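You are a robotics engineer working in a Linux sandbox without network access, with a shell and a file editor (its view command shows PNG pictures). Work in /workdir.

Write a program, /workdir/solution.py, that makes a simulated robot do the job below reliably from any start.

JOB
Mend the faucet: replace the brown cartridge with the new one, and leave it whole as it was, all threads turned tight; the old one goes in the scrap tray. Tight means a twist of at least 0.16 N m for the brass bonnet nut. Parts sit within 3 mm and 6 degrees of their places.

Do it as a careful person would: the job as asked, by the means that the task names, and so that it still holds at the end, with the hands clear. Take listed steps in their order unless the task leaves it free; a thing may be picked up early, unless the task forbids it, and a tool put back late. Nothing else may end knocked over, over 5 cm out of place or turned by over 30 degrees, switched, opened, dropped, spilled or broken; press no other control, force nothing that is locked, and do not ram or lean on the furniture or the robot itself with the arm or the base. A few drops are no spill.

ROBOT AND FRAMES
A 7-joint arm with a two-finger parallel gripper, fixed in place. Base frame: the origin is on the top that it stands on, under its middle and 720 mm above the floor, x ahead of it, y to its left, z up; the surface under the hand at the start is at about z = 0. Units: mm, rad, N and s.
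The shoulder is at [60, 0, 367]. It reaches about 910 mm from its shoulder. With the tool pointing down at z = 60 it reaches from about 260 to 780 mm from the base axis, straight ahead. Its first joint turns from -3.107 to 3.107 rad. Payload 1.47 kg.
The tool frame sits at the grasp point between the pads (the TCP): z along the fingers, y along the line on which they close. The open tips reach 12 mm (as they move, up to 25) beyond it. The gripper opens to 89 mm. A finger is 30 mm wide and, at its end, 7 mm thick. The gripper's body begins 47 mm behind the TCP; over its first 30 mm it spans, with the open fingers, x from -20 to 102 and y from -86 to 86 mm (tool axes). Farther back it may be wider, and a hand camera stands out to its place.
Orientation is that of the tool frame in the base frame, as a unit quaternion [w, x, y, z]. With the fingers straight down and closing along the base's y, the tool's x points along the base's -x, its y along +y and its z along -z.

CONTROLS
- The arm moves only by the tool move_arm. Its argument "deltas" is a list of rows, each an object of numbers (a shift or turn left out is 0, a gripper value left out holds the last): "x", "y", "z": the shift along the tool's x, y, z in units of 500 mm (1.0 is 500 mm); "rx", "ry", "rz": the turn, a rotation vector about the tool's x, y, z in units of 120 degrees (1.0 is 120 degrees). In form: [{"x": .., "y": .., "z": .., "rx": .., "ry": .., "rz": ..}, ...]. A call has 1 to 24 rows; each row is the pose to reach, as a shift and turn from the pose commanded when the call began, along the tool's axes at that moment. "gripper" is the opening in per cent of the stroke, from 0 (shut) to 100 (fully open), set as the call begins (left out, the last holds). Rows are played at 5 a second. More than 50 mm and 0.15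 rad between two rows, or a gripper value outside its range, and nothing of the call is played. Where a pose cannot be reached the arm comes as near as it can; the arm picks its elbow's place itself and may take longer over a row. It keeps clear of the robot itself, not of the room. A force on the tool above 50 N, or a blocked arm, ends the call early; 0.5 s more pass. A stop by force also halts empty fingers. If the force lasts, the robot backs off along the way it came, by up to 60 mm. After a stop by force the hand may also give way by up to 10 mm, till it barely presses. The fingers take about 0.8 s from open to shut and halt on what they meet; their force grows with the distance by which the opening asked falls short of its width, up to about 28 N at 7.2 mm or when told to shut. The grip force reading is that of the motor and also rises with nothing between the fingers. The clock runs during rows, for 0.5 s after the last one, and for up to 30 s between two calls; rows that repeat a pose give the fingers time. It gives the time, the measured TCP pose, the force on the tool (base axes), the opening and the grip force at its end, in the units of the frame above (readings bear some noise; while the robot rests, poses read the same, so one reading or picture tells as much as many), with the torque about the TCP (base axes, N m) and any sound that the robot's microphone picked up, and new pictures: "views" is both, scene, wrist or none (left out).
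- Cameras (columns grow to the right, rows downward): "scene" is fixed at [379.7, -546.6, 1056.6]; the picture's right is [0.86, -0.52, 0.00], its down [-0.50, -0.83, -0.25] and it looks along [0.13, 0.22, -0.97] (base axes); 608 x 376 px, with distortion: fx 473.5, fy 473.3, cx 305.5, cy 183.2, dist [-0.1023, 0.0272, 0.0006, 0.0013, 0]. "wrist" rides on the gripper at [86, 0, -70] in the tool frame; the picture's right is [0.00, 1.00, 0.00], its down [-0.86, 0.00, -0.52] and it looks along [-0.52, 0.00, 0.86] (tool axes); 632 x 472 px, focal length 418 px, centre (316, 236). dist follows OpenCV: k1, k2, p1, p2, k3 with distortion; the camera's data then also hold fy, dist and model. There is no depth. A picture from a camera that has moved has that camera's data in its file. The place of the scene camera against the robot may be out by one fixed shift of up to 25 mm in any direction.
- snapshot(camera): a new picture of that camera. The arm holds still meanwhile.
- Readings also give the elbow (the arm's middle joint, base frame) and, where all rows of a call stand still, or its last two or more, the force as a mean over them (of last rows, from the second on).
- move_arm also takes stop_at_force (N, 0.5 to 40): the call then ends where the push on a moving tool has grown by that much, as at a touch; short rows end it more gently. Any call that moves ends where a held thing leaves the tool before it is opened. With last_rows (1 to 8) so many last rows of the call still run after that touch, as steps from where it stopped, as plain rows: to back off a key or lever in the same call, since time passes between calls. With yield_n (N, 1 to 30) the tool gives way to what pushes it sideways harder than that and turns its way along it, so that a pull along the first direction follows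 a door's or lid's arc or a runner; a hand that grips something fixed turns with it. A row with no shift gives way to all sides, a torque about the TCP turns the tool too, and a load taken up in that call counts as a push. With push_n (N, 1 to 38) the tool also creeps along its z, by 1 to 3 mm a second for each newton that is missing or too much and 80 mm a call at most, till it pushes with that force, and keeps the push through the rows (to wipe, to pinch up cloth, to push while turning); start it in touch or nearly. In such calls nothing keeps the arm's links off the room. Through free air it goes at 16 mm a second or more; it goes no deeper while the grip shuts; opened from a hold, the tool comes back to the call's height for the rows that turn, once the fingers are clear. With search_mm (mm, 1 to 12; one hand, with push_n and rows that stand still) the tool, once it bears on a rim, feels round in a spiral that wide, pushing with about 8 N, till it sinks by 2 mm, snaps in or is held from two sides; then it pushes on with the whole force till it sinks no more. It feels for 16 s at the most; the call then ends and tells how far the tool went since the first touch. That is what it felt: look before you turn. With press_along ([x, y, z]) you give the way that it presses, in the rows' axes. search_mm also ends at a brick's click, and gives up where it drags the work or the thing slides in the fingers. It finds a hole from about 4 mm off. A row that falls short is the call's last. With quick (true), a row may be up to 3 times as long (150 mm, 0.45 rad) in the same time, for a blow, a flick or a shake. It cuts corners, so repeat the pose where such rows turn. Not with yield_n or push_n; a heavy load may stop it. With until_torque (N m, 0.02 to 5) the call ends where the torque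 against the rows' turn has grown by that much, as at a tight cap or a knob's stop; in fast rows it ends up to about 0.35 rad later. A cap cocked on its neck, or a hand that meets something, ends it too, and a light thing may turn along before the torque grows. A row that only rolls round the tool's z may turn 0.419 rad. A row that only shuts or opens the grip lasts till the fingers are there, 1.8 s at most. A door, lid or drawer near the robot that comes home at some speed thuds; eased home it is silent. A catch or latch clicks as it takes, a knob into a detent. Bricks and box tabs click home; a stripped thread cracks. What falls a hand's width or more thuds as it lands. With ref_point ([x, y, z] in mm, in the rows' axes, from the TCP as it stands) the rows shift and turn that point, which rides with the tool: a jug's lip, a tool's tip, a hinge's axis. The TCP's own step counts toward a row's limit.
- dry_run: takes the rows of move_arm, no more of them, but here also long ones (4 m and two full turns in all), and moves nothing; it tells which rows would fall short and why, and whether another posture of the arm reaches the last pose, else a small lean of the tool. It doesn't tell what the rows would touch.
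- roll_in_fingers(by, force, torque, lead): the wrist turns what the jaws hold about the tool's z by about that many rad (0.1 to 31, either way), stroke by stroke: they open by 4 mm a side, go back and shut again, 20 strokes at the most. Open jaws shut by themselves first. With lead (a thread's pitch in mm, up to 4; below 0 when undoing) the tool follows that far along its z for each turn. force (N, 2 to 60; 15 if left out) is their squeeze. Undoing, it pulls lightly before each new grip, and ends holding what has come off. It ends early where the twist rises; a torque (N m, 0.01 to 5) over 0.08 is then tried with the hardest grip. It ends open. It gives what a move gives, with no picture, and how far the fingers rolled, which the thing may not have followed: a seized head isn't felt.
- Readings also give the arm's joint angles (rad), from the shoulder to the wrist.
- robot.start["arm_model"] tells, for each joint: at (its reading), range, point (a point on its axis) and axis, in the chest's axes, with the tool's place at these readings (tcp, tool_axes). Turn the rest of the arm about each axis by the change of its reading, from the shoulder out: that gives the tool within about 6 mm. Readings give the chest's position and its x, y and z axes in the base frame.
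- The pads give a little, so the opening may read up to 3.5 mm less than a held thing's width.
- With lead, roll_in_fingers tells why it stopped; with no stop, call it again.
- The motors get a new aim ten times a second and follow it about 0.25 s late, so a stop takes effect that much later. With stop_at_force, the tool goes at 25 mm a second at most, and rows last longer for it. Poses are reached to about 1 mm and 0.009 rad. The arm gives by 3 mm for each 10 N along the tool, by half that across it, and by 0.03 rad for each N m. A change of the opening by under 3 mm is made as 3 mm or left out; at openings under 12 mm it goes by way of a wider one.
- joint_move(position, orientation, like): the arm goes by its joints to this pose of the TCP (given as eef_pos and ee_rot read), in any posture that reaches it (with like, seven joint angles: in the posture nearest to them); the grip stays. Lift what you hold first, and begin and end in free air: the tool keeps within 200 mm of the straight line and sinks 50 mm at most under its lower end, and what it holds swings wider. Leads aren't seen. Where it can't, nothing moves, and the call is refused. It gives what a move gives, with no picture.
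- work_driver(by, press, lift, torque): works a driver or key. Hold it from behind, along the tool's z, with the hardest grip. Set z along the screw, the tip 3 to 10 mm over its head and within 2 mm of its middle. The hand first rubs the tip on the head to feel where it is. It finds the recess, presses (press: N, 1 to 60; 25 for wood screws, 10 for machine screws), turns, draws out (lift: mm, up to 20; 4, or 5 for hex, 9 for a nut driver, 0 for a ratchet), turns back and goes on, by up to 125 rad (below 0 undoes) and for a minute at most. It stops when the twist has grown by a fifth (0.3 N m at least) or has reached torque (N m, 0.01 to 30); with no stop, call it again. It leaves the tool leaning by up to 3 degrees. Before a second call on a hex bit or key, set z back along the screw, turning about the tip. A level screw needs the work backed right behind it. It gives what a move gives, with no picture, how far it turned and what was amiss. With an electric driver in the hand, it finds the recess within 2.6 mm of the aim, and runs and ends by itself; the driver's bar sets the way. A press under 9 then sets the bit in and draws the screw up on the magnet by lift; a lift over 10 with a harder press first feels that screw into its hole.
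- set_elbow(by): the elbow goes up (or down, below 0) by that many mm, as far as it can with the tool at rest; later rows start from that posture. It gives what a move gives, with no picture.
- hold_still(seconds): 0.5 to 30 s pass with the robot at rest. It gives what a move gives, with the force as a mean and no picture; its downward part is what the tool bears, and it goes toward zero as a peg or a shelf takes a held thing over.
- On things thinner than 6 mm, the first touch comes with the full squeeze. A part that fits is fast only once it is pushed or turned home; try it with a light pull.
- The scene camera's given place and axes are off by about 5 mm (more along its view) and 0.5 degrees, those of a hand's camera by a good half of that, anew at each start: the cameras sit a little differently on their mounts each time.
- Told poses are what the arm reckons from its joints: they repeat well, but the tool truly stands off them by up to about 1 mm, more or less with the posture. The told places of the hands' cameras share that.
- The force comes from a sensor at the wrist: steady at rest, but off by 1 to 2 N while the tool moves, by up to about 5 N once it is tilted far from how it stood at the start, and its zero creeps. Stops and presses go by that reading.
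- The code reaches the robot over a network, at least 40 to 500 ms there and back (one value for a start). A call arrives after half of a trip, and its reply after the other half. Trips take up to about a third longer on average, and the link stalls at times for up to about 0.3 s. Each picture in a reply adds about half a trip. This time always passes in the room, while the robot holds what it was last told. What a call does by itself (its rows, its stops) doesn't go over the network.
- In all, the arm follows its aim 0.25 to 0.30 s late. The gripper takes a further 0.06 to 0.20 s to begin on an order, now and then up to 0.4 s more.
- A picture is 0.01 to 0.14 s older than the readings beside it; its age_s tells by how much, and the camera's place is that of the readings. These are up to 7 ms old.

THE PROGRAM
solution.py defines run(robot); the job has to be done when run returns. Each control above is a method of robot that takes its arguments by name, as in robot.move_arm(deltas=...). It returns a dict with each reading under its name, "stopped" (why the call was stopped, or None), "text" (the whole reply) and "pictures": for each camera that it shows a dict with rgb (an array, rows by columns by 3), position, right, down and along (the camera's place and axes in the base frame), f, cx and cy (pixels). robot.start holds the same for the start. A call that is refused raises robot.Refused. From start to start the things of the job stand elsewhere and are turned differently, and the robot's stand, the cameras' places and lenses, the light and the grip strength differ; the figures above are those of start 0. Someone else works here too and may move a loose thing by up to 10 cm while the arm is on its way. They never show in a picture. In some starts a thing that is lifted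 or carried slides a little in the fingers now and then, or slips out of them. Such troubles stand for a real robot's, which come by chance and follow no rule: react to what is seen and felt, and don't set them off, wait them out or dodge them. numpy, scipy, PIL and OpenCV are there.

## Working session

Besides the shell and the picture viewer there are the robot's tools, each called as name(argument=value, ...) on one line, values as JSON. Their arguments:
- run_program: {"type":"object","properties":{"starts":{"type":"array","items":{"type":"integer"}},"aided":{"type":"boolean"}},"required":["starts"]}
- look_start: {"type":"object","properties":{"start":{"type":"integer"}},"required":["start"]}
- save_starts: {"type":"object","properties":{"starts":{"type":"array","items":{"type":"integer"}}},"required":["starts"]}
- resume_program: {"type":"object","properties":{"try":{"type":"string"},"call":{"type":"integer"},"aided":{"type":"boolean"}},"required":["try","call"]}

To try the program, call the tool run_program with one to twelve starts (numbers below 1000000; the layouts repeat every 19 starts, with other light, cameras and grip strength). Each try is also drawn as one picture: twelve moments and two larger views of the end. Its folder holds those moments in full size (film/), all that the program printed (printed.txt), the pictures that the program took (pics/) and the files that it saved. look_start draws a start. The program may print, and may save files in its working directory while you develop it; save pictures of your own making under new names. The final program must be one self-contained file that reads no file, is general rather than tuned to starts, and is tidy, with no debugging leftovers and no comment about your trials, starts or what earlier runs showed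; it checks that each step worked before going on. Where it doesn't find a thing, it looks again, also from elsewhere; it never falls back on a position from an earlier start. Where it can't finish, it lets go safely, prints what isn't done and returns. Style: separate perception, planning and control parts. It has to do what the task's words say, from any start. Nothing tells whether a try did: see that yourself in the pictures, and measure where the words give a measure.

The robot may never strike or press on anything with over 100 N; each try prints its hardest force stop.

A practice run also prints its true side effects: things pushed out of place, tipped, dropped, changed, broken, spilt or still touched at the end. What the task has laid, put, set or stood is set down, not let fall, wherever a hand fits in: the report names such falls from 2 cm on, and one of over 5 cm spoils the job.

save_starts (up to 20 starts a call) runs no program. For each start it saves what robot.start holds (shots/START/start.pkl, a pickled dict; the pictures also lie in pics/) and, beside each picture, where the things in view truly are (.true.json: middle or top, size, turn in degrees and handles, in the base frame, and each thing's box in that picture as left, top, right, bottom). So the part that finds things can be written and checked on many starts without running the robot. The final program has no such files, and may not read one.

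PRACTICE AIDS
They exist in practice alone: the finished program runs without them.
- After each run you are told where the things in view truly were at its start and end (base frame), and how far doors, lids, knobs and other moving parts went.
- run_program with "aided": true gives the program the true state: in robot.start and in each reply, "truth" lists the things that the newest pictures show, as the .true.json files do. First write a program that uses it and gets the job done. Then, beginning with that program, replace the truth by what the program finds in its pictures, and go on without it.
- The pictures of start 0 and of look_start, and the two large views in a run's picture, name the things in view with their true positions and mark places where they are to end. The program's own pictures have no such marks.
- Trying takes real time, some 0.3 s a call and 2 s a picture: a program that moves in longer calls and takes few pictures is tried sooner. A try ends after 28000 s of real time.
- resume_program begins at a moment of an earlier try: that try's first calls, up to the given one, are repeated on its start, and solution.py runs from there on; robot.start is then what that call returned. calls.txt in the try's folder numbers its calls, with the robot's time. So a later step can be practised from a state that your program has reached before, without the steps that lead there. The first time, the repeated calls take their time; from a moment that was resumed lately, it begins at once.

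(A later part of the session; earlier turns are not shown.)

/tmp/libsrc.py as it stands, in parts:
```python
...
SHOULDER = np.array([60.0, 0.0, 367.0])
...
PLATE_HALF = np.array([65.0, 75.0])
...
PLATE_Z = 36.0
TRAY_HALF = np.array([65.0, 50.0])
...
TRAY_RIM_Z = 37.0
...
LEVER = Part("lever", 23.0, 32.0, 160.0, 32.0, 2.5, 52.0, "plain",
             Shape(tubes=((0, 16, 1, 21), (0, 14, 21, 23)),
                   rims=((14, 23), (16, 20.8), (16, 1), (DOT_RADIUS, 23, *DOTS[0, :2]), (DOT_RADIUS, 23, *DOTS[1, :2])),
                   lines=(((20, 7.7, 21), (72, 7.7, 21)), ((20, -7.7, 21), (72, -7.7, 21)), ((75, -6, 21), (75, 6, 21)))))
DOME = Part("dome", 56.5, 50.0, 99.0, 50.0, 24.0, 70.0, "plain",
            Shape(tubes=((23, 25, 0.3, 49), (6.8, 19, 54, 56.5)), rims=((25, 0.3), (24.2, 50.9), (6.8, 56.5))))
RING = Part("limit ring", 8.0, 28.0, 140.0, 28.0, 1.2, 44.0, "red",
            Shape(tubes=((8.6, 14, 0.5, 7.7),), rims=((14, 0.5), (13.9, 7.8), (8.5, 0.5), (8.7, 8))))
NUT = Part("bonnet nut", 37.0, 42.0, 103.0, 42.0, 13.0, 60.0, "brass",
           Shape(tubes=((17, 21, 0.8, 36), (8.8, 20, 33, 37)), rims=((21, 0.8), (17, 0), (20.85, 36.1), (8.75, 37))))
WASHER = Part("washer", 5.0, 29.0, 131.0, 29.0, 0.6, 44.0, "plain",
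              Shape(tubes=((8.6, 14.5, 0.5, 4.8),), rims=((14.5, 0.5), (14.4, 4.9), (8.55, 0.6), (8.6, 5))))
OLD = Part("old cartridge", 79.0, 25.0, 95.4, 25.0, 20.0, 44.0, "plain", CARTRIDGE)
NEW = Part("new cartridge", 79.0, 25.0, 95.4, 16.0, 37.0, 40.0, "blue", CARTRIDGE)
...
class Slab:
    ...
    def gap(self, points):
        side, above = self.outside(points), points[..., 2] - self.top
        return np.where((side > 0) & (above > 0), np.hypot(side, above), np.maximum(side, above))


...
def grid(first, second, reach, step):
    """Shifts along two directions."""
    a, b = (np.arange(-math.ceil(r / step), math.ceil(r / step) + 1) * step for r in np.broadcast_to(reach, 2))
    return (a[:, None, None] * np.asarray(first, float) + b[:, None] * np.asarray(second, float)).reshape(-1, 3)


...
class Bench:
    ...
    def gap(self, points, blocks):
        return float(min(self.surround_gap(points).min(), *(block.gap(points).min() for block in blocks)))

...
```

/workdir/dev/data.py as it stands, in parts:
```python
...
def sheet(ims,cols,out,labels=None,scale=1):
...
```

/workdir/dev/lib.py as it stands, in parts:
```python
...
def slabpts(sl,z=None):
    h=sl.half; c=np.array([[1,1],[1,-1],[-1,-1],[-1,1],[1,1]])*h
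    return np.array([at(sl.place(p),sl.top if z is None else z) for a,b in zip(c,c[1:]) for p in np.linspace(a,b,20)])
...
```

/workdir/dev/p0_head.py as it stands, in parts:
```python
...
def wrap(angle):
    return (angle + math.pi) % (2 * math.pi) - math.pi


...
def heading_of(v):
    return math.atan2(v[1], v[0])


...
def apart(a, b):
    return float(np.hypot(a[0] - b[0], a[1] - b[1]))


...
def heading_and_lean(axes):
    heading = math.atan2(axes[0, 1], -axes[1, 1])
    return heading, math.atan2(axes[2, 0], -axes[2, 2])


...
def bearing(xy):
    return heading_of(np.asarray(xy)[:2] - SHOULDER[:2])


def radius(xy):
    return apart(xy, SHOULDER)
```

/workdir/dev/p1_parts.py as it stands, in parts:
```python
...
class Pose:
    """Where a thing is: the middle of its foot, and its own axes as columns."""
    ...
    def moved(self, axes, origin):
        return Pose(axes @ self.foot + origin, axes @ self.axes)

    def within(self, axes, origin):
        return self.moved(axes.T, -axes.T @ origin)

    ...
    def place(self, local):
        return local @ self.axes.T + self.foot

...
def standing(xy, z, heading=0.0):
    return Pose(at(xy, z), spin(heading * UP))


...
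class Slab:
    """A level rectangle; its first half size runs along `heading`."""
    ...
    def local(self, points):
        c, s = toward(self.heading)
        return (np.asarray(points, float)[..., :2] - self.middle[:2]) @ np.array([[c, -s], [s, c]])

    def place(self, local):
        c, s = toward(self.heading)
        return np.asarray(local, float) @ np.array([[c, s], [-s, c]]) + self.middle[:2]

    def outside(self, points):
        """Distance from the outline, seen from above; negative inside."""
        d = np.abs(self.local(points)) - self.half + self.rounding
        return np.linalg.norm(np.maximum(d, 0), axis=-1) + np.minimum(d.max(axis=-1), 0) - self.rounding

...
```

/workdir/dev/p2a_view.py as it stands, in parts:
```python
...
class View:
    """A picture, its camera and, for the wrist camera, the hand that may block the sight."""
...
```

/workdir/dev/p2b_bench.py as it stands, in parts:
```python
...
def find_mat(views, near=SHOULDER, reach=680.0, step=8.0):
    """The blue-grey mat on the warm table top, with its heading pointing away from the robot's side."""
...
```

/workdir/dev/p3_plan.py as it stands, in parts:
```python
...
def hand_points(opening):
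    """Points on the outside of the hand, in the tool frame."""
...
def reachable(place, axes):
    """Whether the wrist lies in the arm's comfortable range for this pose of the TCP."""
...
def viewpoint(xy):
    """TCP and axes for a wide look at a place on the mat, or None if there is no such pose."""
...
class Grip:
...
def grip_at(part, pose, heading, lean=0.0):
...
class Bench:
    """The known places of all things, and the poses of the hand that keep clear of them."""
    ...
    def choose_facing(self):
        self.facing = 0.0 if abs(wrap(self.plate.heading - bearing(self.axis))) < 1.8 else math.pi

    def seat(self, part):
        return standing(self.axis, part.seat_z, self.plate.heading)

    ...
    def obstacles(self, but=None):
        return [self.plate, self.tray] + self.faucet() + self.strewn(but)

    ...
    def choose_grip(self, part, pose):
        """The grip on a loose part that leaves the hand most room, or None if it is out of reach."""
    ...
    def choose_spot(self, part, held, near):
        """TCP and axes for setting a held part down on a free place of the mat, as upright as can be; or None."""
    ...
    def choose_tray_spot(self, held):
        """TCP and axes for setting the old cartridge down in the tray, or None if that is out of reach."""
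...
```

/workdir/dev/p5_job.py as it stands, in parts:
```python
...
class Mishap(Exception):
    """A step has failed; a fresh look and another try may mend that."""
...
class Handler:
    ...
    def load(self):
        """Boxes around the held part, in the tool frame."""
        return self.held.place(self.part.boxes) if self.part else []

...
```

```bash
cd /workdir/dev && cat p6_job.py; grep -n "class Spy" -A70 d1.py; cat lib.py data.py
```

```text
# ======================================================================================
# Control: the job
# ======================================================================================

THREAD_LEAD = 1.5
TIGHTENING_TORQUE = 0.25
DOME_PRESS_OPENING = 18.0


class Repair(Handler):
    """The steps of the job. Each one checks its result and raises Mishap if that is wrong."""

    def survey(self):
        """Find the mat, the faucet, the tray and the new cartridge."""
        mat = find_mat([View(self.robot.snapshot(camera="scene")["pictures"]["scene"])])
        if mat is None:
            mat = find_mat(list(self.overviews([SHOULDER[:2] + 520.0 * toward(turn) for turn in np.arange(-1.8, 1.81, 0.6)])))
        need(mat, "the mat is not to be seen")
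        views, plate, tray = [], None, None
        for across in (0.0, 70.0, -70.0):
            stations = [mat.place([across, along]) for along in (-260.0, 0.0, 260.0)]
            views += self.overviews(sorted(stations, key=lambda station: -radius(station)))
            mat = find_mat(views, mat.middle, 90.0, 4.0) or mat
            plate, tray = find_plate(views, mat), find_tray(views, mat.middle, 450.0)
            if plate and tray:
                break
        self.bench = Bench(mat, need(plate, "the faucet is not to be seen"), need(tray, "the tray is not to be seen"))
        self.last_seen[NEW] = max((mat.place([0.0, along]) for along in (-300.0, 300.0)), key=radius)
        for view in views:
            pose = search(NEW, view, self.bench)
            if pose:
                self.bench.loose[NEW] = pose
                break

    def calibrate(self):
        """Learn how the wrist camera truly sits, by looking at the faucet from several sides."""
        bench, arm = self.bench, self.arm
        sightings, marks, error = [], None, math.inf
        poses = [viewpoint(bench.axis)] + [(at(bench.axis, z), hand_axes(bearing(bench.axis) + turn)) for turn, z in
                                           ((0.0, 300.0), (-1.6, 230.0), (0.0, 236.0), (1.6, 230.0), (0.8, 265.0), (-0.8, 265.0))]
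        for pose in filter(None, poses):
            self.cross(*pose)
            view = arm.look()
            pixels = sight_marks(view, bench.plate)
            if pixels is None:
                continue
            if marks is None:
                marks = np.vstack([[view.on_level(pixel, DOTS_Z) for pixel in pixels[:2]], bench.plate.pose.place(PLATE_CORNERS)])
            sightings.append((view, pixels))
            mounting, places, error = calibrate(sightings, marks)
            if error > 1.0:
                break
            arm.mounting, bench.plate.middle = mounting, places[2:, :2].mean(axis=0)
            if len(sightings) >= 5:
                break
        if len(sightings) < 3 or error > 1.0:
            arm.mounting = np.zeros(6)
            self.find_faucet()
            raise Mishap("the views of the faucet disagree")
        bench.plate = plate_from_marks(places)
        bench.choose_facing()

    def take_off(self, part):
        """Grip the uppermost part on the faucet, free it and lift it clear."""
        bench = self.bench
        view = self.visit(part.opening)
        seat = bench.seat(part)
        pose, score = find_on_axis(part, seat, view, 0.0, 3.0)
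        if part in self.last_seen:
            lodged, better = find_on_axis(part, seat, view, 45.0, 4.0)
            if better > score + 0.1 and lodged.foot[2] > seat.foot[2] + 3.0:
                pose, score = lodged, better
        elif part is NUT and score > 0.55 and apart(pose.foot, bench.plate.middle) < 1.5:
            bench.axis_on_plate = bench.plate.local(pose.foot)
        if score < 0.3 or part is DOME and pose.foot[2] < seat.foot[2] + 3.0:
            pose = seat
        self.close_on(part, pose, grip_at(part, standing(pose.foot, pose.foot[2]), bench.work_heading))
        if part is NUT:
            self.unscrew()
        self.draw_out()

    def unscrew(self):
        arm, bench = self.arm, self.bench
        self.part = None
        bench.stack.append(NUT)
        harder = {}
        for _ in range(5):
            arm.roll(by=-30.0, force=30.0, lead=-THREAD_LEAD, **harder)
            if "come off" in arm.stopped:
                foot = arm.place[2] - tip_reach(NUT.grip_width) - NUT.tip_height
                pose = standing(arm.place, foot, heading_and_lean(arm.axes)[0])
                self.part, self.held, self.gripped = NUT, pose.within(arm.axes, arm.place), arm.opening
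                self.forget(NUT)
                return
            harder = {"torque": 0.6} if arm.stopped else {}
        raise Mishap("it does not come off its thread")

    def draw_out(self):
        """Pull the held part up in short steps until nothing holds it, then lift it off the faucet."""
        arm, part = self.arm, self.part
        start, gone = arm.aim.copy(), 0.0
        for gained in arm.strain(2.5, 38.0):
            gone += gained
            self.check_hold()
            if gone > 2.0 and abs(arm.force[2]) < 3.5 or gone > 24.0:
                break
        if abs(arm.force[2]) >= 3.5:
            arm.shift(start - arm.aim, step=3.0)
            self.release()
            self.bench.stack.append(part)
            raise Mishap("it does not come loose")
        self.rise()
        if abs(self.follow(arm.look())) > 0.0:
            self.rise()

    def lay_aside(self, part):
        """Get a part off the faucet, or out of the hand, and onto the mat."""
        if part in self.bench.stack:
            self.take_off(part)
        elif self.part:
            self.withdraw()
        if self.part:
            self.park()

    def withdraw(self):
        if apart(self.carried.foot, self.bench.axis) < 15.0 and self.carried.foot[2] < STEM_Z:
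            self.draw_out()
        else:
            self.rise()

    def in_tray(self):
        pose = self.bench.loose.get(OLD)
        return pose is not None and self.bench.tray.outside(pose.point(25.0)) < -10.0

    def scrap(self, part):
        """Put the old cartridge in the tray."""
        bench = self.bench
        if self.in_tray():
            return
        if part in bench.stack:
            self.take_off(part)
        elif self.part:
            self.withdraw()
        else:
            self.pick(part)
        for _ in range(3):
            self.cross(*need(bench.choose_tray_spot(self.held), "the tray is out of reach"))
            view = self.arm.look()
            self.follow(view)
            place, axes = need(bench.choose_tray_spot(self.held), "the tray is out of reach")
            if is_tray_floor(view.past(self.load), self.held.moved(axes, place).point(25.0)):
                self.set_down(place, axes, TRAY_FLOOR_Z)
                need(self.in_tray(), "it is not in the tray")
                return
            self.find_tray()
        raise Mishap("the tray's place stays unclear")

    def install(self, part):
        """Put a part on the faucet and make it fast."""
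        bench = self.bench
        if part not in bench.stack and part not in bench.loose and self.part is None:
            self.locate(part)
        for _ in range(5):
            self.lay_aside(part)
            if self.pick(part):
                break
        else:
            raise Mishap("it cannot be gripped squarely")
        self.fit(part)
        if part is NEW:
            self.press_cartridge()
        if part is NUT:
            self.tighten()
        else:
            self.release()
            bench.stack.append(part)
        self.rise()
        if part is DOME:
            self.press_dome()
        self.inspect(part)

    def fit(self, part):
        """Bring the held part over the faucet and lower it onto its seat."""
        bench = self.bench
        slide = self.follow(self.visit())
        need(part is not NEW or abs(slide) < 2.2, "it has slid in the fingers")
        axes = hand_axes(bench.work_heading, upright_lean(self.held))
        if part is LEVER:
            axes = spin(wrap(bench.plate.heading - heading_of(axes @ self.held.front)) * UP) @ axes
        stages = {NEW: [(bench.axis, 13.0)],
                  WASHER: [(bench.stem_at(NECK_Z), 3.0)],
                  NUT: [(bench.stem_at(NECK_Z), None), (bench.axis, 6.5)],
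                  RING: [(bench.stem_at(NECK_Z), 3.0)],
                  DOME: [(bench.axis, 4.5)],
                  LEVER: [(bench.stem_at(STEM_Z), 4.0)]}[part]
        above = at(stages[0][0], (COLLAR_Z if part is NEW else STEM_Z) + 7.0) - axes @ self.held.foot
        self.go((at(above, max(above[2], self.arm.aim[2])), axes), (above, axes))
        for target, within in stages:
            if within is None:
                self.thread(target, part.seat_z + 10.3, part.seat_z + 9.0)
            else:
                self.thread(target, part.seat_z + within, part.seat_z - 3.0)

    def thread(self, target, level, bottom):
        """Lower the held part over a place till its foot is under `level`; where it stands on a rim, try beside."""
        arm = self.arm
        offset = arm.aim_axes @ self.held.foot
        centre, aside, lift, misses, rim = target - offset[:2], np.zeros(2), 0.0, [], math.inf
        for _ in range(22):
            way = at(centre + aside - arm.aim[:2], 0.0)
            if lift or np.linalg.norm(way) > 0.4:
                arm.play([(arm.aim + lift * UP + share * way, arm.aim_axes) for share in (0.0, 0.5, 1.0)])
            arm.sink(bottom - offset[2], 2.0)
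            self.check_hold()
            foot = arm.place[2] + offset[2]
            if foot < level:
                return
            if foot < rim - 3.0:
                misses, rim = [], foot
            misses.append((aside, arm.place[:2] - centre))
            aside, lift = next_peck(misses), 2.0
        raise Mishap("it does not go on")

    def press_cartridge(self):
        """Push it home with the finger tips on its shoulder, and leave it upright."""
        arm = self.arm
        home = NEW.seat_z + CARTRIDGE.tubes[0][3] + tip_reach(NEW.grip_width)
        for gained in arm.strain(-2.5, 37.0):
            if arm.place[2] < home + 1.5 and gained < 0.6 and arm.force[2] > 18.0:
                break
        depth = arm.place[2]
        upright = self.bench.axis - (arm.aim_axes @ self.held.point(45.0))[:2]
        arm.shift(at(upright, depth) - arm.aim, step=3.0, rest=1)
        self.check_hold()
        need(depth < home + 2.0, "it does not go home")

    def tighten(self):
        arm, turned = self.arm, 0.0
        self.part, self.last_seen[NUT] = None, self.carried.foot
        self.bench.stack.append(NUT)
        for _ in range(4):
            turned += arm.roll(by=31.0, force=30.0, lead=THREAD_LEAD, torque=TIGHTENING_TORQUE)
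            if arm.stopped:
                break
        need("torque asked" in arm.stopped, "it does not draw tight")
        need(turned > 10.0, "it binds before it is down")

    def press_dome(self):
        """Click the dome home with the finger tips on its top, on either side of the stem."""
        arm, bench = self.arm, self.bench
        home = DOME.seat_z + DOME.height + tip_reach(DOME_PRESS_OPENING)
        self.visit(DOME_PRESS_OPENING)
        arm.sink(home + 8.0, 4.8) or arm.sink(home - 3.0, 2.0)
        need(abs(arm.place[2] - home) < 4.0, "it is not down on its seat")
        touch = arm.aim.copy()
        clicked = any(arm.heard for _ in arm.strain(-2.0, 34.0))
        depth = arm.place[2]
        arm.shift(touch - arm.aim, step=3.0)
        self.rise()
        need(clicked or depth < home, "it does not click home")

    def inspect(self, part):
        """See that a part is on its seat, and how the stem stands for the next one."""
        bench = self.bench
        view = self.visit(NUT.opening)
        pose, score = find_on_axis(part, bench.seat(part), view, 0.0, 4.0)
        if score < 0.2:
            self.forget(part)
            raise Mishap("it is not seen on its seat")
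        if part is LEVER:
            need(abs(wrap(heading_of(pose.front) - bench.plate.heading)) < math.radians(2.0), "it does not point along the spout")
            return
        covered = COLLAR_Z + 2.0 if part is NEW else part.seat_z + part.height
        stem = find_stem(bench.seat(NEW), view, covered) or bench.seat(NEW)
        bench.stem_on_plate = stem.within(bench.plate.pose.axes, bench.plate.pose.foot)

    def check_tray(self, part):
        """See that the old cartridge is still in the tray, and put it back if not."""
        if self.in_tray():
            self.last_seen[part] = self.bench.loose[part].foot
            self.find_tray()
            self.forget(part)
            self.locate(part)
        self.scrap(part)

    def attempt(self, step, part=None):
        """Do a step, with several tries."""
        for count in range(6):
            try:
                if count and part:
                    self.recover(part)
                return step(part) if part else step()
            except Mishap as mishap:
                print(f"{part.name if part else step.__name__}: {mishap}")
        raise Mishap("no try worked")

    def leave(self):
        """End with empty, open fingers well above everything."""
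        try:
            if self.part:
                part = self.part
                self.recover(part)
                self.lay_aside(part)
        except Mishap:
            if self.part:
                self.arm.sink(MAT_Z, 4.0)
                self.release()
        self.arm.jaws(min(self.arm.opening + 12.0, FULL_OPENING))
        self.arm.shift(max(340.0 - self.arm.aim[2], 0.0) * UP, step=25.0)


def run(robot):
    repair = Repair(robot)
    steps = [("find the things", repair.survey, None), ("measure the faucet's place", repair.calibrate, None)]
    steps += [(f"take the {part.name} off", repair.lay_aside, part) for part in (LEVER, DOME, RING, NUT, WASHER)]
    steps += [("put the old cartridge in the tray", repair.scrap, OLD)]
    steps += [(f"fit the {part.name}", repair.install, part) for part in (NEW, WASHER, NUT, RING, DOME, LEVER)]
    steps += [("see that the old cartridge is still in the tray", repair.check_tray, OLD)]
    try:
        while steps:
            repair.attempt(*steps[0][1:])
            steps.pop(0)
        print("The faucet is mended.")
    except (Mishap, robot.Refused) as trouble:
        print(f"Stopped ({trouble}). Not done: " + "; ".join(name for name, _, _ in steps) + ".")
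    repair.leave()
3:class Spy:
4-    def __init__(s,robot): s.r=robot; s.start=robot.start; s.Refused=robot.Refused; s.n=0; s.tag=''; s.T={}; s.shots=[]; s.note(robot.start)
5-    def note(s,o):
6-        s.seen={}
7-        for t in o.get('truth') or []:
8-            if 'centre' in t or t['name'] not in s.T or 'top' in s.T[t['name']]: s.T[t['name']]=t
9-            s.seen[t['name']]=t
10-        if o.get('pictures'):
11-            pics={k:{**v,'rgb':cv2.imencode('.png',v['rgb'])[1]} for k,v in o['pictures'].items()}
12-            s.shots.append(dict(tag=s.tag,call=s.n,pictures=pics,truth=o.get('truth'),**{k:o.get(k) for k in('eef_pos','ee_rot','width')}))
13-    def __getattr__(s,name):
14-        def f(**k):
15-            o=getattr(s.r,name)(**k); s.n+=1
16-            if o.get('pictures'): s.note(o)
17-            if 'eef_pos' in o:
18-                ex=[l for l in o['text'].split('\n') if not l.startswith('joints allow') and l.split(':')[0] not in ('time','eef_pos','ee_rot','contact_force','moment','width','grasp_force','joint angles','elbow','chest position','chest axes','mean force')]
19-                s.log.write(f"{s.n} {s.tag} {name} { {a:b for a,b in k.items() if a!='deltas'} } t{o['time']} p{o['eef_pos']} F{o['contact_force']} M{o['moment']} w{o['width']} g{o['grasp_force']} q{o['joint angles']} {ex}\n"); s.log.flush()
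20-            return o
21-        return f
22-    log=open('log.txt','w')
23-    def save(s): pickle.dump(s.shots,open('shots.pkl','wb'))
24-def tr(spy,part):
25-    t=spy.T.get(NAMES[part]); return t and (t['centre'],t['yaw'],t['tilt'],t['foot_top_z'],NAMES[part] in spy.seen)
26-def run(robot):
27-    spy=Spy(robot)
28-    try: job(spy)
29-    except Trouble as e: print('TROUBLE',e)
30-    finally: spy.save()
31-def job(spy):
32-    arm=Arm(spy); T=spy.T
33-    def tpose(part):
34-        t=T[NAMES[part]]; c=np.array(t['centre']); h=math.radians(t['yaw']-90)
35-        if part is LEVER: c[:2]-=29.7*toward(h)
36-        return standing(c,MAT_Z if t['foot_top_z'][0]<14 else t['foot_top_z'][0],h)
37-    def view(target,dist,heading=None,lean=TOP_DOWN_LEAN):
38-        axes=hand_axes(bearing(target) if heading is None else heading,lean)
39-        return target-axes@(CAMERA_SIGHT*dist+CAMERA_PLACE),axes
40-    d=np.array(T['chrome dome cover']['centre']); n=np.array(T['new cartridge']['centre'])
41-    arm.shift([0,0,max(0,400-arm.place[2])])
42-    spy.tag='survey'
43-    for p in (d+(n-d)*0.9,(n+d)/2,d):
44-        arm.move(view(at(p,12),430),rest=2,look=True)
45-    b=T['faucet parts board']; h=math.radians(b['yaw']-90)
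46-    mat=Slab(np.array(b['centre'][:2]),h,MAT_HALF,MAT_Z)
47-    if mat.local(SHOULDER)[0]>0: mat.heading+=math.pi
48-    t=T['scrap tray']; tray=Slab(np.array(t.get('centre',t.get('top'))[:2]),math.radians(t['yaw']),TRAY_HALF,TRAY_RIM_Z)
49-    bench=Bench(mat,Slab(d[:2],math.radians(T['faucet body']['yaw']-90),PLATE_HALF,PLATE_Z),tray)
50-    bench.loose[NEW]=tpose(NEW)
51-    H=bench.plate.heading
52-    spy.tag='calib'
53-    for hh,z in ((-1.6,230),(0,300),(1.6,230)):
54-        arm.move((at(bench.axis,z),hand_axes(bearing(bench.axis)+hh)),rest=2,look=True)
55-    state=dict(held=None,part=None)
56-    def lost(part):
57-        spy.tag='lost '+part.name
58-        print('LOST',part.name,arm.place,arm.opening,arm.stopped,arm.heard)
59-        p=arm.place.copy()
60-        arm.shift([0,0,0],rest=5,look=True); print(tr(spy,part),arm.heard)
61-        arm.move((at(p,max(p[2],300)),arm.aim_axes),opening=88)
62-        arm.move(view(at(p,12),430),rest=2,views='both'); print(tr(spy,part))
63-        arm.move(view(at(bench.axis,12),430),rest=2,views='both'); print(tr(spy,part))
64-        raise Trouble('lost')
65-    def ok(res):
66-        part=state['part']
67-        if part and arm.opening<part.grip_width-5: lost(part)
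68-        if not res: print('STOP',spy.tag,arm.stopped,arm.opening); raise Trouble('stop')
69-    def travel(place,axes,opening=None,**k):
70-        part,held=state['part'],state['held']; load=None
71-        if part:
72-            load=np.array([held.foot+[part.width/2*math.cos(a),part.width/2*math.sin(a),0] for a in np.arange(8)*math.pi/4])
73-            if part is LEVER: load=np.vstack([load,held.foot+[75,0,-15],held.foot+[45,0,-15]])
import glob,os
from data import *
src=''.join(open('/workdir/dev/'+f).read() for f in sorted(os.listdir('/workdir/dev')) if f[0]=='p' and f[1] in '0123' and f.endswith('.py'))
open('/tmp/libsrc.py','w').write(src)
exec(compile(src,'/tmp/libsrc.py','exec'))
np.set_printoptions(precision=2,suppress=True,linewidth=200)
def hand_of(s):
    w,x,y,z=s['ee_rot']; return np.array(s['eef_pos'],float),Rotation.from_quat([x,y,z,w]).as_matrix(),s['width']
def wview(s,m=np.zeros(6)): return View(s['pictures']['wrist'],hand_of(s),m)
def truth(s,name):
    for t in s['truth'] or []:
        if t['name']==name: return t
def draw(v,pts,col=(255,0,255),im=None,r=1,s=1):
    if im is None: im=cv2.resize(v.rgb,None,fx=s,fy=s,interpolation=cv2.INTER_CUBIC).clip(0,255).astype(np.uint8)
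    for p in v.project(np.asarray(pts)):
        q=((p+0.5)*s-0.5)
        if np.all(np.abs(q)<1e4): cv2.circle(im,(int(round(q[0]*16)),int(round(q[1]*16))),int(r*16),col,-1,cv2.LINE_AA,4)
    return im
def slabpts(sl,z=None):
    h=sl.half; c=np.array([[1,1],[1,-1],[-1,-1],[-1,1],[1,1]])*h
    return np.array([at(sl.place(p),sl.top if z is None else z) for a,b in zip(c,c[1:]) for p in np.linspace(a,b,20)])
NAMES={LEVER:'chrome faucet lever',DOME:'chrome dome cover',RING:'red limit ring',NUT:'brass bonnet nut',WASHER:'white thrust washer',OLD:'brown cartridge',NEW:'new cartridge'}
def calib(S,show=False):
    d=np.array(truth(S[0],'chrome dome cover')['centre']); sg=[]; P0=standing(d,36,math.radians(truth(S[0],'faucet body')['yaw']-90))
    C=np.array([[a*65,b*75,0] for a in(-1,1) for b in(-1,1)],float)
    for s in S[:8]:
        if s['tag'] in('calib','hover lever') or s is S[3]:
            v=wview(s); p,_=slide_onto(PLATE,P0,v,grid([1,0,0],[0,1,0],10,1)); p=refine(PLATE,p,[v],[10,10,15,.02,.02,.05])
            sg.append((v,np.vstack([find_dots(v,at(d,183),25),v.project(C@p.axes.T+p.foot)])))
    marks=np.vstack([[sg[0][0].on_level(p,182.8) for p in sg[0][1][:2]],C@P0.axes.T+P0.foot])
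    m,marks,e=calibrate(sg,marks)
    if show: print(m[:3],np.degrees(m[3:]),marks[:,2],marks[2:].mean(0)-P0.foot,e)
    calib.axis=marks[2:].mean(0); calib.dots=marks[:2]
    return m
def tpose(s,part,S=None):
    t=truth(s,NAMES[part]); c=np.array(t['centre']); h=math.radians(t['yaw']-90)
    if part is LEVER: c[:2]-=29.7*toward(h); return standing(c,max(c[2]-9,12) if t['tilt']>2 else c[2]-11.5,h)
    return standing(c,12 if t['foot_top_z'][0]<13 else c[2]-part.height/2,h)
def zoom(v,shape,pose,h,s=3,half=70,half_y=None,spacing=5):
    c=v.project(pose.point(h)); hy=half_y or half
    im=draw(v,outline(shape,pose,v,spacing)[0],r=1.2,s=s) if shape else draw(v,np.zeros((0,3)),s=s)
    im=cv2.copyMakeBorder(im,200*s,200*s,200*s,200*s,cv2.BORDER_CONSTANT); x,y=((c+200)*s).astype(int)
    return im[y-hy*s:y+hy*s,x-half*s:x+half*s]
RUNS=('013_start1','013_start3','013_start5','013_start18')
import pickle, cv2, numpy as np
def load(run):
    S=pickle.load(open(f'/workdir/runs/{run}/shots.pkl','rb'))
    for s in S:
        for k,v in s['pictures'].items():
            v['rgb']=cv2.imdecode(v['rgb'],cv2.IMREAD_COLOR)
    return S
def sheet(ims,cols,out,labels=None,scale=1):
    ims=[np.ascontiguousarray(i if i.ndim==3 else np.dstack([i]*3)) for i in ims]
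    if scale!=1: ims=[cv2.resize(i,None,fx=scale,fy=scale,interpolation=cv2.INTER_AREA if scale<1 else cv2.INTER_CUBIC) for i in ims]
    h=max(i.shape[0] for i in ims); w=max(i.shape[1] for i in ims)
    M=np.zeros((h*((len(ims)+cols-1)//cols),w*cols,3),np.uint8)
    for n,i in enumerate(ims):
        i=np.clip(i,0,255).astype(np.uint8).copy()
        if labels: cv2.putText(i,str(labels[n]),(3,12),cv2.FONT_HERSHEY_SIMPLEX,0.42,(255,0,255),1,cv2.LINE_AA)
        M[n//cols*h:n//cols*h+i.shape[0],n%cols*w:n%cols*w+i.shape[1]]=i
    cv2.imwrite(out,M[...,::-1])
```

```bash
cd /workdir/dev && cat > w.py <<'EOF'


import pickle, sys, traceback, time
np.set_printoptions(precision=2,suppress=True,linewidth=220)
LOG=open('log.txt','w')
def stack():
    f=sys._getframe(2); out=[]; part=None
    while f:
        s=f.f_locals.get('self')
        if isinstance(s,Handler):
            out.append(f.f_code.co_name)
            if isinstance(f.f_locals.get('part'),Part): part=f.f_locals['part'].name
        f=f.f_back
    return (part or '')+'/'+'.'.join(n for n in out[::-1] if n not in('attempt',))
class Spy:
    def __init__(s,robot): s.r=robot; s.start=robot.start; s.Refused=robot.Refused; s.n=0; s.tag='start'; s.shots=[]; s.last=robot.start; s.note(robot.start)
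    def note(s,o):
        pics={k:{**v,'rgb':cv2.imencode('.png',v['rgb'])[1]} for k,v in o['pictures'].items()}
        s.shots.append(dict(tag=s.tag,call=s.n,pictures=pics,truth=o.get('truth'),**{k:s.last.get(k) for k in('eef_pos','ee_rot','width')}))
        if o.get('truth'):
            LOG.write('     truth '+' | '.join(f"{t['name'].split()[-1] if 'cartr' not in t['name'] else t['name'].split()[0]} {t['centre']} y{t['yaw']} t{t['tilt']}" for t in o['truth'] if 'centre' in t and 'tilt' in t and any(k in t['name'] for k in('lever','dome','ring','nut','washer','cartridge','body')))+'\n')
    def __getattr__(s,name):
        def f(**k):
            s.tag=stack()
            o=getattr(s.r,name)(**k); s.n+=1
            if 'eef_pos' in o:
                s.last=o
                ex=[l for l in o['text'].split('\n') if not l.startswith('joints allow') and l.split(':')[0] not in ('time','eef_pos','ee_rot','contact_force','moment','width','grasp_force','joint angles','elbow','chest position','chest axes','mean force')]
                LOG.write(f"{s.n} {s.tag} {name[:4]}{len(k.get('deltas',''))} { {a:round(b,2) if isinstance(b,float) else b for a,b in k.items() if a!='deltas'} or ''} t{o['time']} p{o['eef_pos']} F{o['contact_force']} w{o['width']} q7 {o['joint angles'][6]} {ex or ''}\n")
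            else: LOG.write(f"{s.n} {s.tag} {name} shot {len(s.shots)}\n")
            if o.get('pictures'): s.note(o)
            LOG.flush()
            return o
        return f
    def save(s): pickle.dump(s.shots,open('shots.pkl','wb'))
def show(x):
    if isinstance(x,Pose): return f"Pose({x.foot} h{math.degrees(heading_of(x.front)):.1f} up{x.up*57.3})"
    if isinstance(x,Slab): return f"Slab({x.middle} h{math.degrees(x.heading):.2f})"
    if isinstance(x,Part): return x.name
    if isinstance(x,Grip): return f"Grip({x.place} {np.array(heading_and_lean(x.axes))} {x.square})"
    if isinstance(x,(tuple,list)): return '('+', '.join(show(y) for y in x if not isinstance(y,(View,Bench)))+')'
    if isinstance(x,np.ndarray): return str(np.array(heading_and_lean(x))) if x.shape==(3,3) else str(x).replace('\n','')
    if isinstance(x,(float,np.floating)): return f"{x:.2f}"
    return str(x)[:60]
def traced(fn,args=True):
    def g(*a,**k):
        t=time.process_time(); r=fn(*a,**k)
        LOG.write(f"     > {fn.__name__}{show(a) if args else ''} = {show(r)} [{time.process_time()-t:.1f}s]\n"); return r
    return g
for _n in 'find_resting follow_plate find_on_axis find_stem centre_in_hand follow_in_hand search is_tray_floor'.split(): globals()[_n]=traced(globals()[_n])
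for _n in 'find_mat find_plate find_tray next_peck plate_from_marks calibrate'.split(): globals()[_n]=traced(globals()[_n],False)
for _n in 'choose_grip choose_spot choose_tray_spot'.split(): setattr(Bench,_n,traced(getattr(Bench,_n),False))
_init=Mishap.__init__
def _said(self,*a): _init(self,*a); LOG.write(f"!!! MISHAP {a}\n")
Mishap.__init__=_said
_run=run
def run(robot):
    spy=Spy(robot)
    try: _run(spy)
    except Exception: print(traceback.format_exc()[-1200:]); LOG.write(traceback.format_exc())
    finally: spy.save(); LOG.flush()
EOF
cat > b.sh <<'EOF'
#!/bin/bash
cd /workdir/dev; ./mk.sh p0_head.py p1_parts.py p2a_view.py p2b_bench.py p2c_fit.py p2d_parts.py p3_plan.py p4_arm.py p5_job.py p6_job.py "$@"
python -m py_compile ../solution.py && wc -l ../solution.py
EOF
chmod +x b.sh; ./b.sh; python -m pyflakes ../solution.py 2>&1 | head; cat t13.py; ls /workdir/shots/3; cat /workdir/shots/3/pics/*scene.true.json | head -c 3000; head -30 /workdir/runs/013_start1/log.txt | cut -c1-400
```

```text
1729 ../solution.py
python3.13: No module named pyflakes
from lib import *
import time
ims=[];labs=[]
def bench_of(S):
    T={}
    for s in S[:8]:
        for t in s['truth'] or []: T.setdefault(t['name'],t)
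    b=T['faucet parts board']; mat=Slab(np.array(b['centre'][:2]),math.radians(b['yaw']-90),MAT_HALF,MAT_Z)
    if mat.local(SHOULDER)[0]>0: mat.heading+=math.pi
    t=T['scrap tray']; tray=Slab(np.array(t.get('centre',t.get('top'))[:2]),math.radians(t['yaw']),TRAY_HALF,TRAY_RIM_Z)
    return Bench(mat,Slab(np.array(T['chrome dome cover']['centre'][:2]),math.radians(T['faucet body']['yaw']-90),PLATE_HALF,PLATE_Z),tray)
if __name__=='__main__':
  for run in RUNS:
    S=load(run); m=calib(S); bench=bench_of(S)
    for s in S:
        if s['tag'] not in('survey','hover old cartridge','put old cartridge') or 'wrist' not in s['pictures']: continue
        v=wview(s,m if s['tag']!='survey' else np.zeros(6)); out=[]
        for part in ([NEW] if s['tag']=='survey' else [OLD] if 'put' in s['tag'] else [LEVER,DOME,RING,NUT,WASHER]):
            t=truth(s,NAMES[part]); t0=time.time(); p=search(part,v,bench); dt=time.time()-t0
            vis=t and 'centre' in t and v.shows(np.array([t['centre']],float))[0]
            if p is None: out.append(f"{part.name[:6]} {'MISSED' if vis else 'none'} {dt:.0f}s")
            else:
                out.append(f"{part.name[:6]} {apart(p.foot,tpose(s,part).foot) if vis else -1:.1f} tilt{math.degrees(p.tilt):.0f} m{match(part.shape,p,v):.2f} {dt:.0f}s")
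                if not vis or apart(p.foot,tpose(s,part).foot)>6 or p.tilt>.1: ims.append(zoom(v,part.shape,p,10,2,70)); labs.append(part.name)
        print(run[4:],s['tag'][:9],out,flush=True)
  if ims: sheet(ims,6,'/tmp/a.png',labs)
pics
start.pkl
{"time_s": 0.0, "things": [{"name": "faucet body", "centre": [133.0, -508.0, 62.0], "size": [150.0, 185.0, 99.0], "yaw": -36.0, "tilt": 0, "foot_top_z": [12.0, 111.0], "box": [230, 144, 317, 225]}, {"name": "new cartridge", "centre": [433.0, -745.0, 52.0], "size": [25.0, 25.0, 79.0], "yaw": 140.0, "tilt": 0, "foot_top_z": [12.0, 91.0], "box": [431, 253, 449, 272]}, {"name": "chrome faucet lever", "centre": [131.0, -510.0, 169.0], "size": [32.0, 91.0, 23.0], "yaw": -36.0, "tilt": 5, "foot_top_z": [154.0, 185.0], "box": [248, 139, 278, 182]}, {"name": "chrome dome cover", "centre": [149.0, -486.0, 127.0], "size": [50.0, 50.0, 56.0], "yaw": -36.0, "tilt": 0, "foot_top_z": [99.0, 156.0], "box": [256, 145, 284, 177]}, {"name": "scrap tray", "top": [368.0, -645.0, 16.0], "size": [120.0, 90.0], "yaw": 41.0}, {"name": "leaflet", "centre": [319.0, -345.0, 133.0], "size": [420.0, 193.0, 265.0], "yaw": -45.0, "tilt": 0, "foot_top_z": [0.0, 265.0], "box": [236, -14, 453, 191]}]}1  move_arm {} t0.9 p[-16.6, -420.6, 403.7] F[-0.1, 0.1, -0.1] M[-0.01, -0.02, 0.0] w88.8 g0.0 q[-1.803, -0.176, 0.047, 2.009, 0.009, 1.307, 1.384] []
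2 survey move_arm {} t6.1 p[653.5, -166.3, 337.0] F[1.0, -0.7, -1.7] M[0.05, -0.01, 0.02] w88.8 g0.1 q[-0.988, 0.227, 0.737, 2.019, -0.328, 0.424, 0.232] []
3 survey move_arm {'views': 'wrist'} t7.2 p[653.1, -166.5, 337.1] F[1.2, -0.4, -1.6] M[0.02, 0.04, 0.0] w88.8 g0.0 q[-0.988, 0.225, 0.737, 2.021, -0.328, 0.422, 0.232] []
4 survey move_arm {'views': 'wrist'} t9.5 p[444.0, -200.9, 337.4] F[1.3, -0.5, -2.0] M[-0.01, 0.03, -0.02] w88.8 g0.0 q[-0.935, -0.496, 0.482, 2.649, 0.506, 0.424, -0.367] []
5 survey move_arm {'views': 'wrist'} t12.6 p[193.5, -237.8, 338.6] F[0.8, 0.0, -2.1] M[-0.14, 0.03, -0.06] w88.8 g0.0 q[-1.517, -1.407, 0.426, 3.019, 0.661, 1.021, -0.48] []
6 calib move_arm {'views': 'wrist'} t16.6 p[212.3, -271.7, 230.9] F[0.1, 0.0, -0.2] M[0.0, 0.01, -0.01] w88.8 g0.0 q[-2.248, -0.941, 1.138, 2.656, 0.904, 1.199, 0.883] []
7 calib move_arm {'views': 'wrist'} t20.4 p[211.8, -271.4, 300.0] F[0.0, 0.1, -0.5] M[-0.02, 0.0, -0.01] w88.8 g0.0 q[-1.95, -0.754, 0.775, 2.578, 0.539, 1.204, -0.475] []
8 calib move_arm {'views': 'wrist'} t24.1 p[211.7, -270.9, 230.0] F[0.4, -0.1, -0.5] M[0.01, 0.06, -0.01] w88.8 g0.1 q[-1.618, -0.468, 0.572, 2.723, 0.332, 0.853, -1.862] []
9 hover lever move_arm {'gripper': 58.55855855855856, 'views': 'wrist'} t28.5 p[212.3, -270.9, 233.9] F[0.5, 0.0, -0.7] M[-0.01, 0.08, -0.01] w52.1 g0.1 q[-1.981, -0.656, 0.923, 2.695, 0.628, 0.981, -0.195] []
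10 hover lever move_arm {} t30.7 p[211.7, -271.0, 187.3] F[-0.1, -0.1, -0.6] M[0.02, -0.01, 0.0] w52.1 g0.0 q[-2.044, -0.522, 1.061, 2.751, 0.667, 0.782, -0.195] []
11 grip lever move_arm {'gripper': 0.0, 'views': 'wrist'} t32.3 p[211.9, -271.3, 187.6] F[-0.1, 0.0, 0.1] M[0.03, 0.01, -0.01] w32.1 g27.2 q[-2.051, -0.518, 1.066, 2.745, 0.656, 0.787, -0.188] []
12 lift lever move_arm {'views': 'wrist'} t34.1 p[212.1, -270.7, 221.9] F[-0.3, -0.1, -1.2] M[0.02, -0.04, -0.01] w32.1 g26.7 q[-2.0, -0.632, 0.963, 2.709, 0.641, 0.939, -0.195] []
13 carry lever move_arm {'views': 'wrist'} t37.5 p[352.1, -220.1, 54.6] F[0.0, 0.1, -1.2] M[-0.01, 0.01, -0.01] w32.1 g27.0 q[-2.82, -0.562, 2.346, 2.508, 1.079, 0.445, -0.782] []
14 carry lever move_arm {'stop_at_force': 3.0} t39.6 p[351.2, -220.6, 40.1] F[0.0, -0.2, -1.3] M[0.04, 0.01, -0.01] w32.1 g26.8 q[-2.772, -0.668, 2.314, 2.475, 1.232, 0.503, -0.88] ["stopped in row 6: the force on the tool changed by as much as was asked; the commanded pose now lies on the row's line, as far along as the tool got"]
15 put lever move_arm {'gripper': 58.55855855855856} t41.4 p[351.3, -220.5, 40.1] F[0.1, -0.2, -0.1] M[0.04, 0.02, -0.01] w52.4 g0.1 q[-2.772, -0.668, 2.314, 2.475, 1.232, 0.503, -0.881] []
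16 put lever move_arm {'views': 'wrist'} t42.8 p[351.8, -220.8, 85.9] F[-0.1, 0.0, -0.6] M[0.0, 0.0, -0.01] w52.4 g0.0 q[-2.599, -0.55, 2.098, 2.534, 1.025, 0.555, -0.733] []
17 hover dome move_arm {'gripper': 78.82882882882883, 'views': 'wrist'} t46.2 p[211.0, -271.3, 231.6] F[0.1, 0.2, -0.7] M[-0.03, 0.02, -0.01] w70.5 g0.1 q[-2.051, -0.703, 0.988, 2.688, 0.688, 1.014, -0.241] []
18 hover dome move_arm {} t48.7 p[211.7, -271.8, 146.2] F[-0.3, 0.1, -0.3] M[-0.03, -0.04, 0.0] w70.5 g0.1 q[-2.272, -0.422, 1.344, 2.763, 0.756, 0.621, -0.239] []
19 grip dome move_arm {'gripper': 0.0, 'views': 'wrist'} t50.7 p[211.9, -271.7, 146.5] F[0.0, 0.1, -0.8] M[-0.04, -0.03, -0.01] w50.0 g27.2 q[-2.269, -0.422, 1.342, 2.765, 0.756, 0.621, -0.239] []
20 lift dome move_arm {} t52.2 p[212.2, -271.3, 148.2] F[0.1, -0.2, -0.4] M[0.03, 0.01, -0.01] w50.0 g27.3 q[-2.258, -0.431, 1.33, 2.763, 0.757, 0.632, -0.239] ['heard: pop']
21 lift dome move_arm {} t53.6 p[212.0, -271.4, 150.3] F[0.1, 0.0, -0.5] M[0.0, 0.01, -0.02] w50.0 g26.6 q[-2.248, -0.438, 1.318, 2.763, 0.757, 0.642, -0.241] []
22 lift dome move_arm {} t55.1 p[212.1, -271.6, 152.2] F[0.2, 0.3, -0.8] M[-0.05, 0.03, -0.01] w50.0 g26.3 q[-2.238, -0.447, 1.306, 2.761, 0.757, 0.651, -0.241] []
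23 lift dome move_arm {} t56.5 p[212.0, -271.3, 154.5] F[0.1, -0.2, -0.9] M[0.02, 0.02, 0.0] w50.0 g26.4 q[-2.225, -0.456, 1.292, 2.761, 0.757, 0.663, -0.241] []
24 lift dome move_arm {'views': 'wrist'} t58.7 p[212.7, -271.4, 241.6] F[0.2, 0.2, -0.7] M[-0.02, 0.04, -0.01] w50.0 g26.8 q[-2.051, -0.728, 0.969, 2.67, 0.681, 1.054, -0.241] []
25 carry dome move_arm {'views': 'wrist'} t61.7 p[325.6, -401.3, 74.9] F[-0.2, 0.2, -1.0] M[-0.03, -0.03, 0.0] w50.0 g26.8 q[-3.06, -1.014, 2.028, 2.091, 1.23, 0.941, -0.778] []
26 carry dome move_arm {'stop_at_force': 3.0} t63.9 p[326.0, -401.5, 59.1] F[-0.1, -0.3, -0.1] M[0.04, -0.05, -0.01] w50.0 g26.8 q[-3.054, -1.087, 2.026, 2.073, 1.304, 0.967, -0.805] ["stopped in row 6: the force on the tool changed by as much as was asked; the commanded pose now lies on the row's line, as far along as the tool got"]
27 put dome move_arm {'gripper': 78.82882882882883} t65.7 p[325.7, -400.8, 59.1] F[-0.1, 0.0, -0.6] M[0.01, -0.01, 0.0] w69.9 g0.2 q[-3.054, -1.086, 2.026, 2.079, 1.306, 0.967, -0.806] []
28 put dome move_arm {'views': 'wrist'} t67.3 p[325.2, -401.2, 111.4] F[0.1, -0.6, -0.9] M[0.1, 0.01, -0.01] w69.9 g0.1 q[-2.985, -1.009, 1.906, 2.105, 1.196, 1.033, -0.763] []
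29 hover limit ring move_arm {'gripper': 49.54954954954955, 'views': 'wrist'} t70.0 p[212.9, -271.3, 233.6] F[0.0, 0.0, -0.4] M[-0.01, 0.01, -0.01] w44.0 g0.0 q[-2.293, -1.037, 1.155, 2.644, 0.96, 1.281, -0.463] []
30 hover limit ring move_arm {} t72.4 p[211.3, -270.8, 166.5] F[0.1, -0.2, -0.6] M[0.02, 0.02, 0.0] w44.0 g0.1 q[-2.372, -0.976, 1.401, 2.702, 1.148, 1.103, -0.522] []
```

```bash
cd /workdir/dev && cat > t20.py <<'EOF'
from lib import *
import json,time,sys
def true_bench(n):
    T={}
    for f in glob.glob(f'/workdir/shots/{n}/pics/*.true.json'):
        for t in json.load(open(f))['things']: T.setdefault(t['name'],t)
    S=pickle.load(open(f'/workdir/shots/{n}/start.pkl','rb'))
    mat=find_mat([View(S['pictures']['scene'])])
    t=T['scrap tray']; tray=Slab(np.array(t.get('centre',t.get('top'))[:2]),math.radians(t['yaw']),TRAY_HALF,TRAY_RIM_Z)
    b=Bench(mat,Slab(np.array(T['chrome dome cover']['centre'][:2]),math.radians(T['faucet body']['yaw']-90),PLATE_HALF,PLATE_Z),tray)
    if 'new cartridge' in T: b.loose[NEW]=standing(T['new cartridge']['centre'],12)
    b.choose_facing(); return b
if __name__=='__main__':
  ims=[]
  for n in range(19):
    try: b=true_bench(n)
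    except KeyError as e: print(n,'missing',e); continue
    out=[f"{n} r{radius(b.axis):.0f} face{wrap(b.work_heading-bearing(b.axis)):.2f} vp{[viewpoint(b.mat.place([0,a])) is not None for a in(-260,0,260)]}"]
    t0=time.time()
    for part in (LEVER,DOME,RING,NUT,WASHER,OLD):
        g=grip_at(part,b.seat(part),b.work_heading); held=b.seat(part).within(g.axes,g.place); b.stack.remove(part)
        if not reachable(g.place,g.axes): out.append('UNREACH')
        r=b.choose_tray_spot(held) if part is OLD else b.choose_spot(part,held,g.place)
        if r is None: out.append(part.name+' NONE'); continue
        b.loose[part]=held.moved(r[1],r[0]); h,l=heading_and_lean(r[1])
        out.append(f"{part.name[:3]} d{apart(r[0],b.axis):.0f} h{wrap(h-bearing(r[0])):.1f}"+(f" l{l:.2f}" if abs(l)>.01 else ''))
    if NEW in b.loose:
        g=b.choose_grip(NEW,b.loose[NEW]); out.append(f"NEW r{radius(b.loose[NEW].foot):.0f} "+('None' if g is None else f"l{heading_and_lean(g.axes)[1]:.2f} room{b.gap(hand_points(40)@g.axes.T+g.place,b.obstacles(NEW)):.0f}"))
        if g and not g.square:
            held=b.loose[NEW].within(g.axes,g.place); r=b.choose_spot(NEW,held,g.place); b.loose[NEW]=held.moved(r[1],r[0]); g=b.choose_grip(NEW,b.loose[NEW]); out.append(f"re r{radius(g.place):.0f} {g.square} room{b.gap(hand_points(40)@g.axes.T+g.place,b.obstacles(NEW)):.0f}")
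    rooms=[]
    im=np.full((420,900,3),255,np.uint8)
    def px(p): l=b.mat.local(p); return (int(450+l[1]),int(200+l[0]))
    for sl in [b.mat]+b.obstacles():
        pts=slabpts(sl); 
        if sl.rounding: 
            G=grid([1,0,0],[0,1,0],sl.half,1.)[:,:2]; P=sl.place(G); P=P[sl.outside(P)<0]
            for p in P[::3]: cv2.circle(im,px(p),1,(120,120,220),-1)
        else:
            for p in pts: cv2.circle(im,px(p),1,(0,0,0),-1)
    cv2.line(im,px(SHOULDER),px(b.axis),(200,0,0)); ims.append(im)
    for part in (NEW,WASHER,NUT,RING,DOME,LEVER):
        if part in b.loose:
            g=b.choose_grip(part,b.loose[part]); rooms.append(f"{b.gap(hand_points(part.opening)@g.axes.T+g.place,b.obstacles(part)):.0f}{'' if g.square else '!'}"); b.loose.pop(part); b.stack.append(part)
    print(' | '.join(out),rooms,f"{time.time()-t0:.1f}s",flush=True)
  sheet(ims,4,'/tmp/a.png',scale=.45)
EOF
python t20.py
```

```text
0 r412 face-0.80 vp[True, True, True] | lev d155 h0.0 | dom d167 h0.0 | lim d174 h0.4 | bon d224 h0.0 | was d245 h0.0 | old d260 h0.0 | NEW r717 l0.30 room23 | re r653 True room47 ['47', '32', '36', '27', '39', '34'] 0.2s
1 r311 face-0.30 vp[True, True, True] | lev d150 h0.0 | dom d173 h0.0 | lim d160 h0.0 | bon d232 h0.0 | was d162 h0.0 | old d389 h0.0 | NEW r702 l0.00 room29 ['29', '30', '38', '29', '43', '29'] 0.2s
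2 r328 face-0.80 vp[True, True, True] | lev d148 h0.0 | dom d166 h-1.2 | lim d245 h0.0 | bon d324 h0.0 | was d333 h-0.4 | old d230 h0.0 | NEW r748 l0.30 room21 | re r658 True room59 ['59', '28', '67', '34', '26', '38'] 0.3s
3 r494 face-0.81 vp[True, True, True] | lev d152 h0.0 | dom d176 h0.0 | lim d145 h0.0 | bon d174 h0.0 | was d227 h0.0 | old d258 h0.0 | NEW r833 l0.65 room23 | re r656 True room36 ['36', '28', '52', '30', '40', '29'] 0.3s
4 r434 face-1.45 vp[True, True, True] | lev d143 h0.0 | dom d163 h0.0 | lim d149 h-0.8 | bon d180 h0.0 | was d158 h-1.6 | old d358 h0.0 l0.15 | NEW r708 l0.00 room29 ['29', '24', '33', '30', '65', '30'] 0.3s
5 r470 face-1.21 vp[True, True, True] | lev d147 h0.0 | dom d158 h0.0 | lim d153 h0.0 | bon d174 h0.0 | was d165 h0.0 | old d348 h0.0 | NEW r819 l0.50 room23 | re r600 True room26 ['26', '42', '37', '28', '34', '45'] 0.3s
6 r385 face-0.74 vp[True, True, True] | lev d146 h-0.4 | dom d172 h0.0 | lim d160 h-0.8 | bon d209 h0.4 | was d226 h0.0 | old d180 h0.0 | NEW r785 l0.50 room62 | re r656 True room58 ['58', '44', '21', '20', '53', '28'] 0.3s
7 r435 face-0.90 vp[True, True, True] | lev d160 h0.0 | dom d168 h-0.4 | lim d158 h-1.2 | bon d220 h0.0 | was d239 h0.0 | old d215 h0.0 | NEW r683 l0.00 room31 ['31', '29', '37', '29', '49', '40'] 0.3s
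8 r438 face-0.25 vp[True, True, True] | lev d152 h0.0 | dom d157 h0.0 | lim d163 h0.0 | bon d174 h0.0 | was d178 h0.0 | old d281 h0.0 | NEW r721 l0.30 room23 | re r640 True room39 ['39', '43', '29', '30', '24', '32'] 0.3s
9 r470 face-0.08 vp[True, True, True] | lev d141 h-1.2 | dom d155 h0.0 | lim d146 h-0.4 | bon d200 h0.0 | was d219 h0.0 | old d243 h-0.4 | NEW r767 l0.30 room23 | re r650 True room47 ['47', '36', '40', '27', '35', '30'] 0.3s
10 r430 face-0.99 vp[True, True, True] | lev d150 h-0.4 | dom d181 h-0.4 | lim d177 h0.0 | bon d231 h0.0 | was d255 h0.0 | old d206 h0.0 | NEW r799 l0.50 room32 | re r648 True room46 ['46', '44', '36', '29', '56', '29'] 0.3s
11 r363 face-0.03 vp[True, True, True] | lev d151 h0.0 | dom d155 h0.0 | lim d161 h-0.4 | bon d162 h1.2 | was d161 h-1.2 | old d303 h0.0 | NEW r692 l0.00 room29 ['29', '21', '24', '26', '36', '28'] 0.2s
12 r463 face-0.86 vp[True, True, True] | lev d151 h0.0 | dom d172 h-0.4 | lim d168 h-0.4 | bon d230 h0.0 | was d156 h1.2 | old d199 h0.0 | NEW r813 l0.50 room69 | re r530 True room25 ['25', '20', '35', '23', '54', '28'] 0.3s
13 r485 face-1.33 vp[True, True, True] | lev d139 h0.4 | dom d159 h0.0 | lim d164 h0.8 | bon d173 h-0.4 | was d144 h0.0 | old d244 h0.0 | NEW r739 l0.30 room23 | re r659 True room54 ['54', '31', '26', '20', '31', '28'] 0.3s
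14 r464 face-0.26 vp[True, True, True] | lev d142 h0.8 | dom d158 h0.0 | lim d147 h0.0 | bon d175 h0.8 | was d167 h0.8 | old d224 h0.0 | NEW r762 l0.30 room37 | re r648 True room28 ['28', '25', '27', '22', '39', '29'] 0.3s
15 r518 face-0.47 vp[True, True, True] | lev d141 h0.8 | dom d158 h0.0 | lim d153 h0.0 | bon d179 h0.0 | was d238 h-0.8 | old d228 h0.0 l0.15 | NEW r753 l0.30 room10 | re r656 True room51 ['51', '22', '28', '22', '40', '30'] 0.3s
16 r492 face-0.98 vp[True, True, True] | lev d149 h-0.4 | dom d152 h0.4 | lim d147 h0.0 | bon d187 h0.0 | was d225 h0.0 | old d250 h0.0 | NEW r736 l0.30 room20 | re r561 True room27 ['27', '36', '44', '28', '31', '28'] 0.3s
17 r479 face-0.41 vp[True, True, True] | lev d141 h0.8 | dom d157 h0.0 | lim d150 h0.0 | bon d172 h0.4 | was d192 h0.0 | old d250 h0.0 | NEW r797 l0.50 room49 | re r653 True room45 ['45', '28', '23', '31', '39', '30'] 0.3s
18 r323 face0.12 vp[True, True, True] | lev d152 h-0.4 | dom d165 h0.4 | lim d158 h0.4 | bon d230 h0.0 | was d230 h0.0 | old d364 h0.0 | NEW r801 l0.50 room21 | re r656 True room45 ['45', '55', '24', '23', '29', '36'] 0.3s
```

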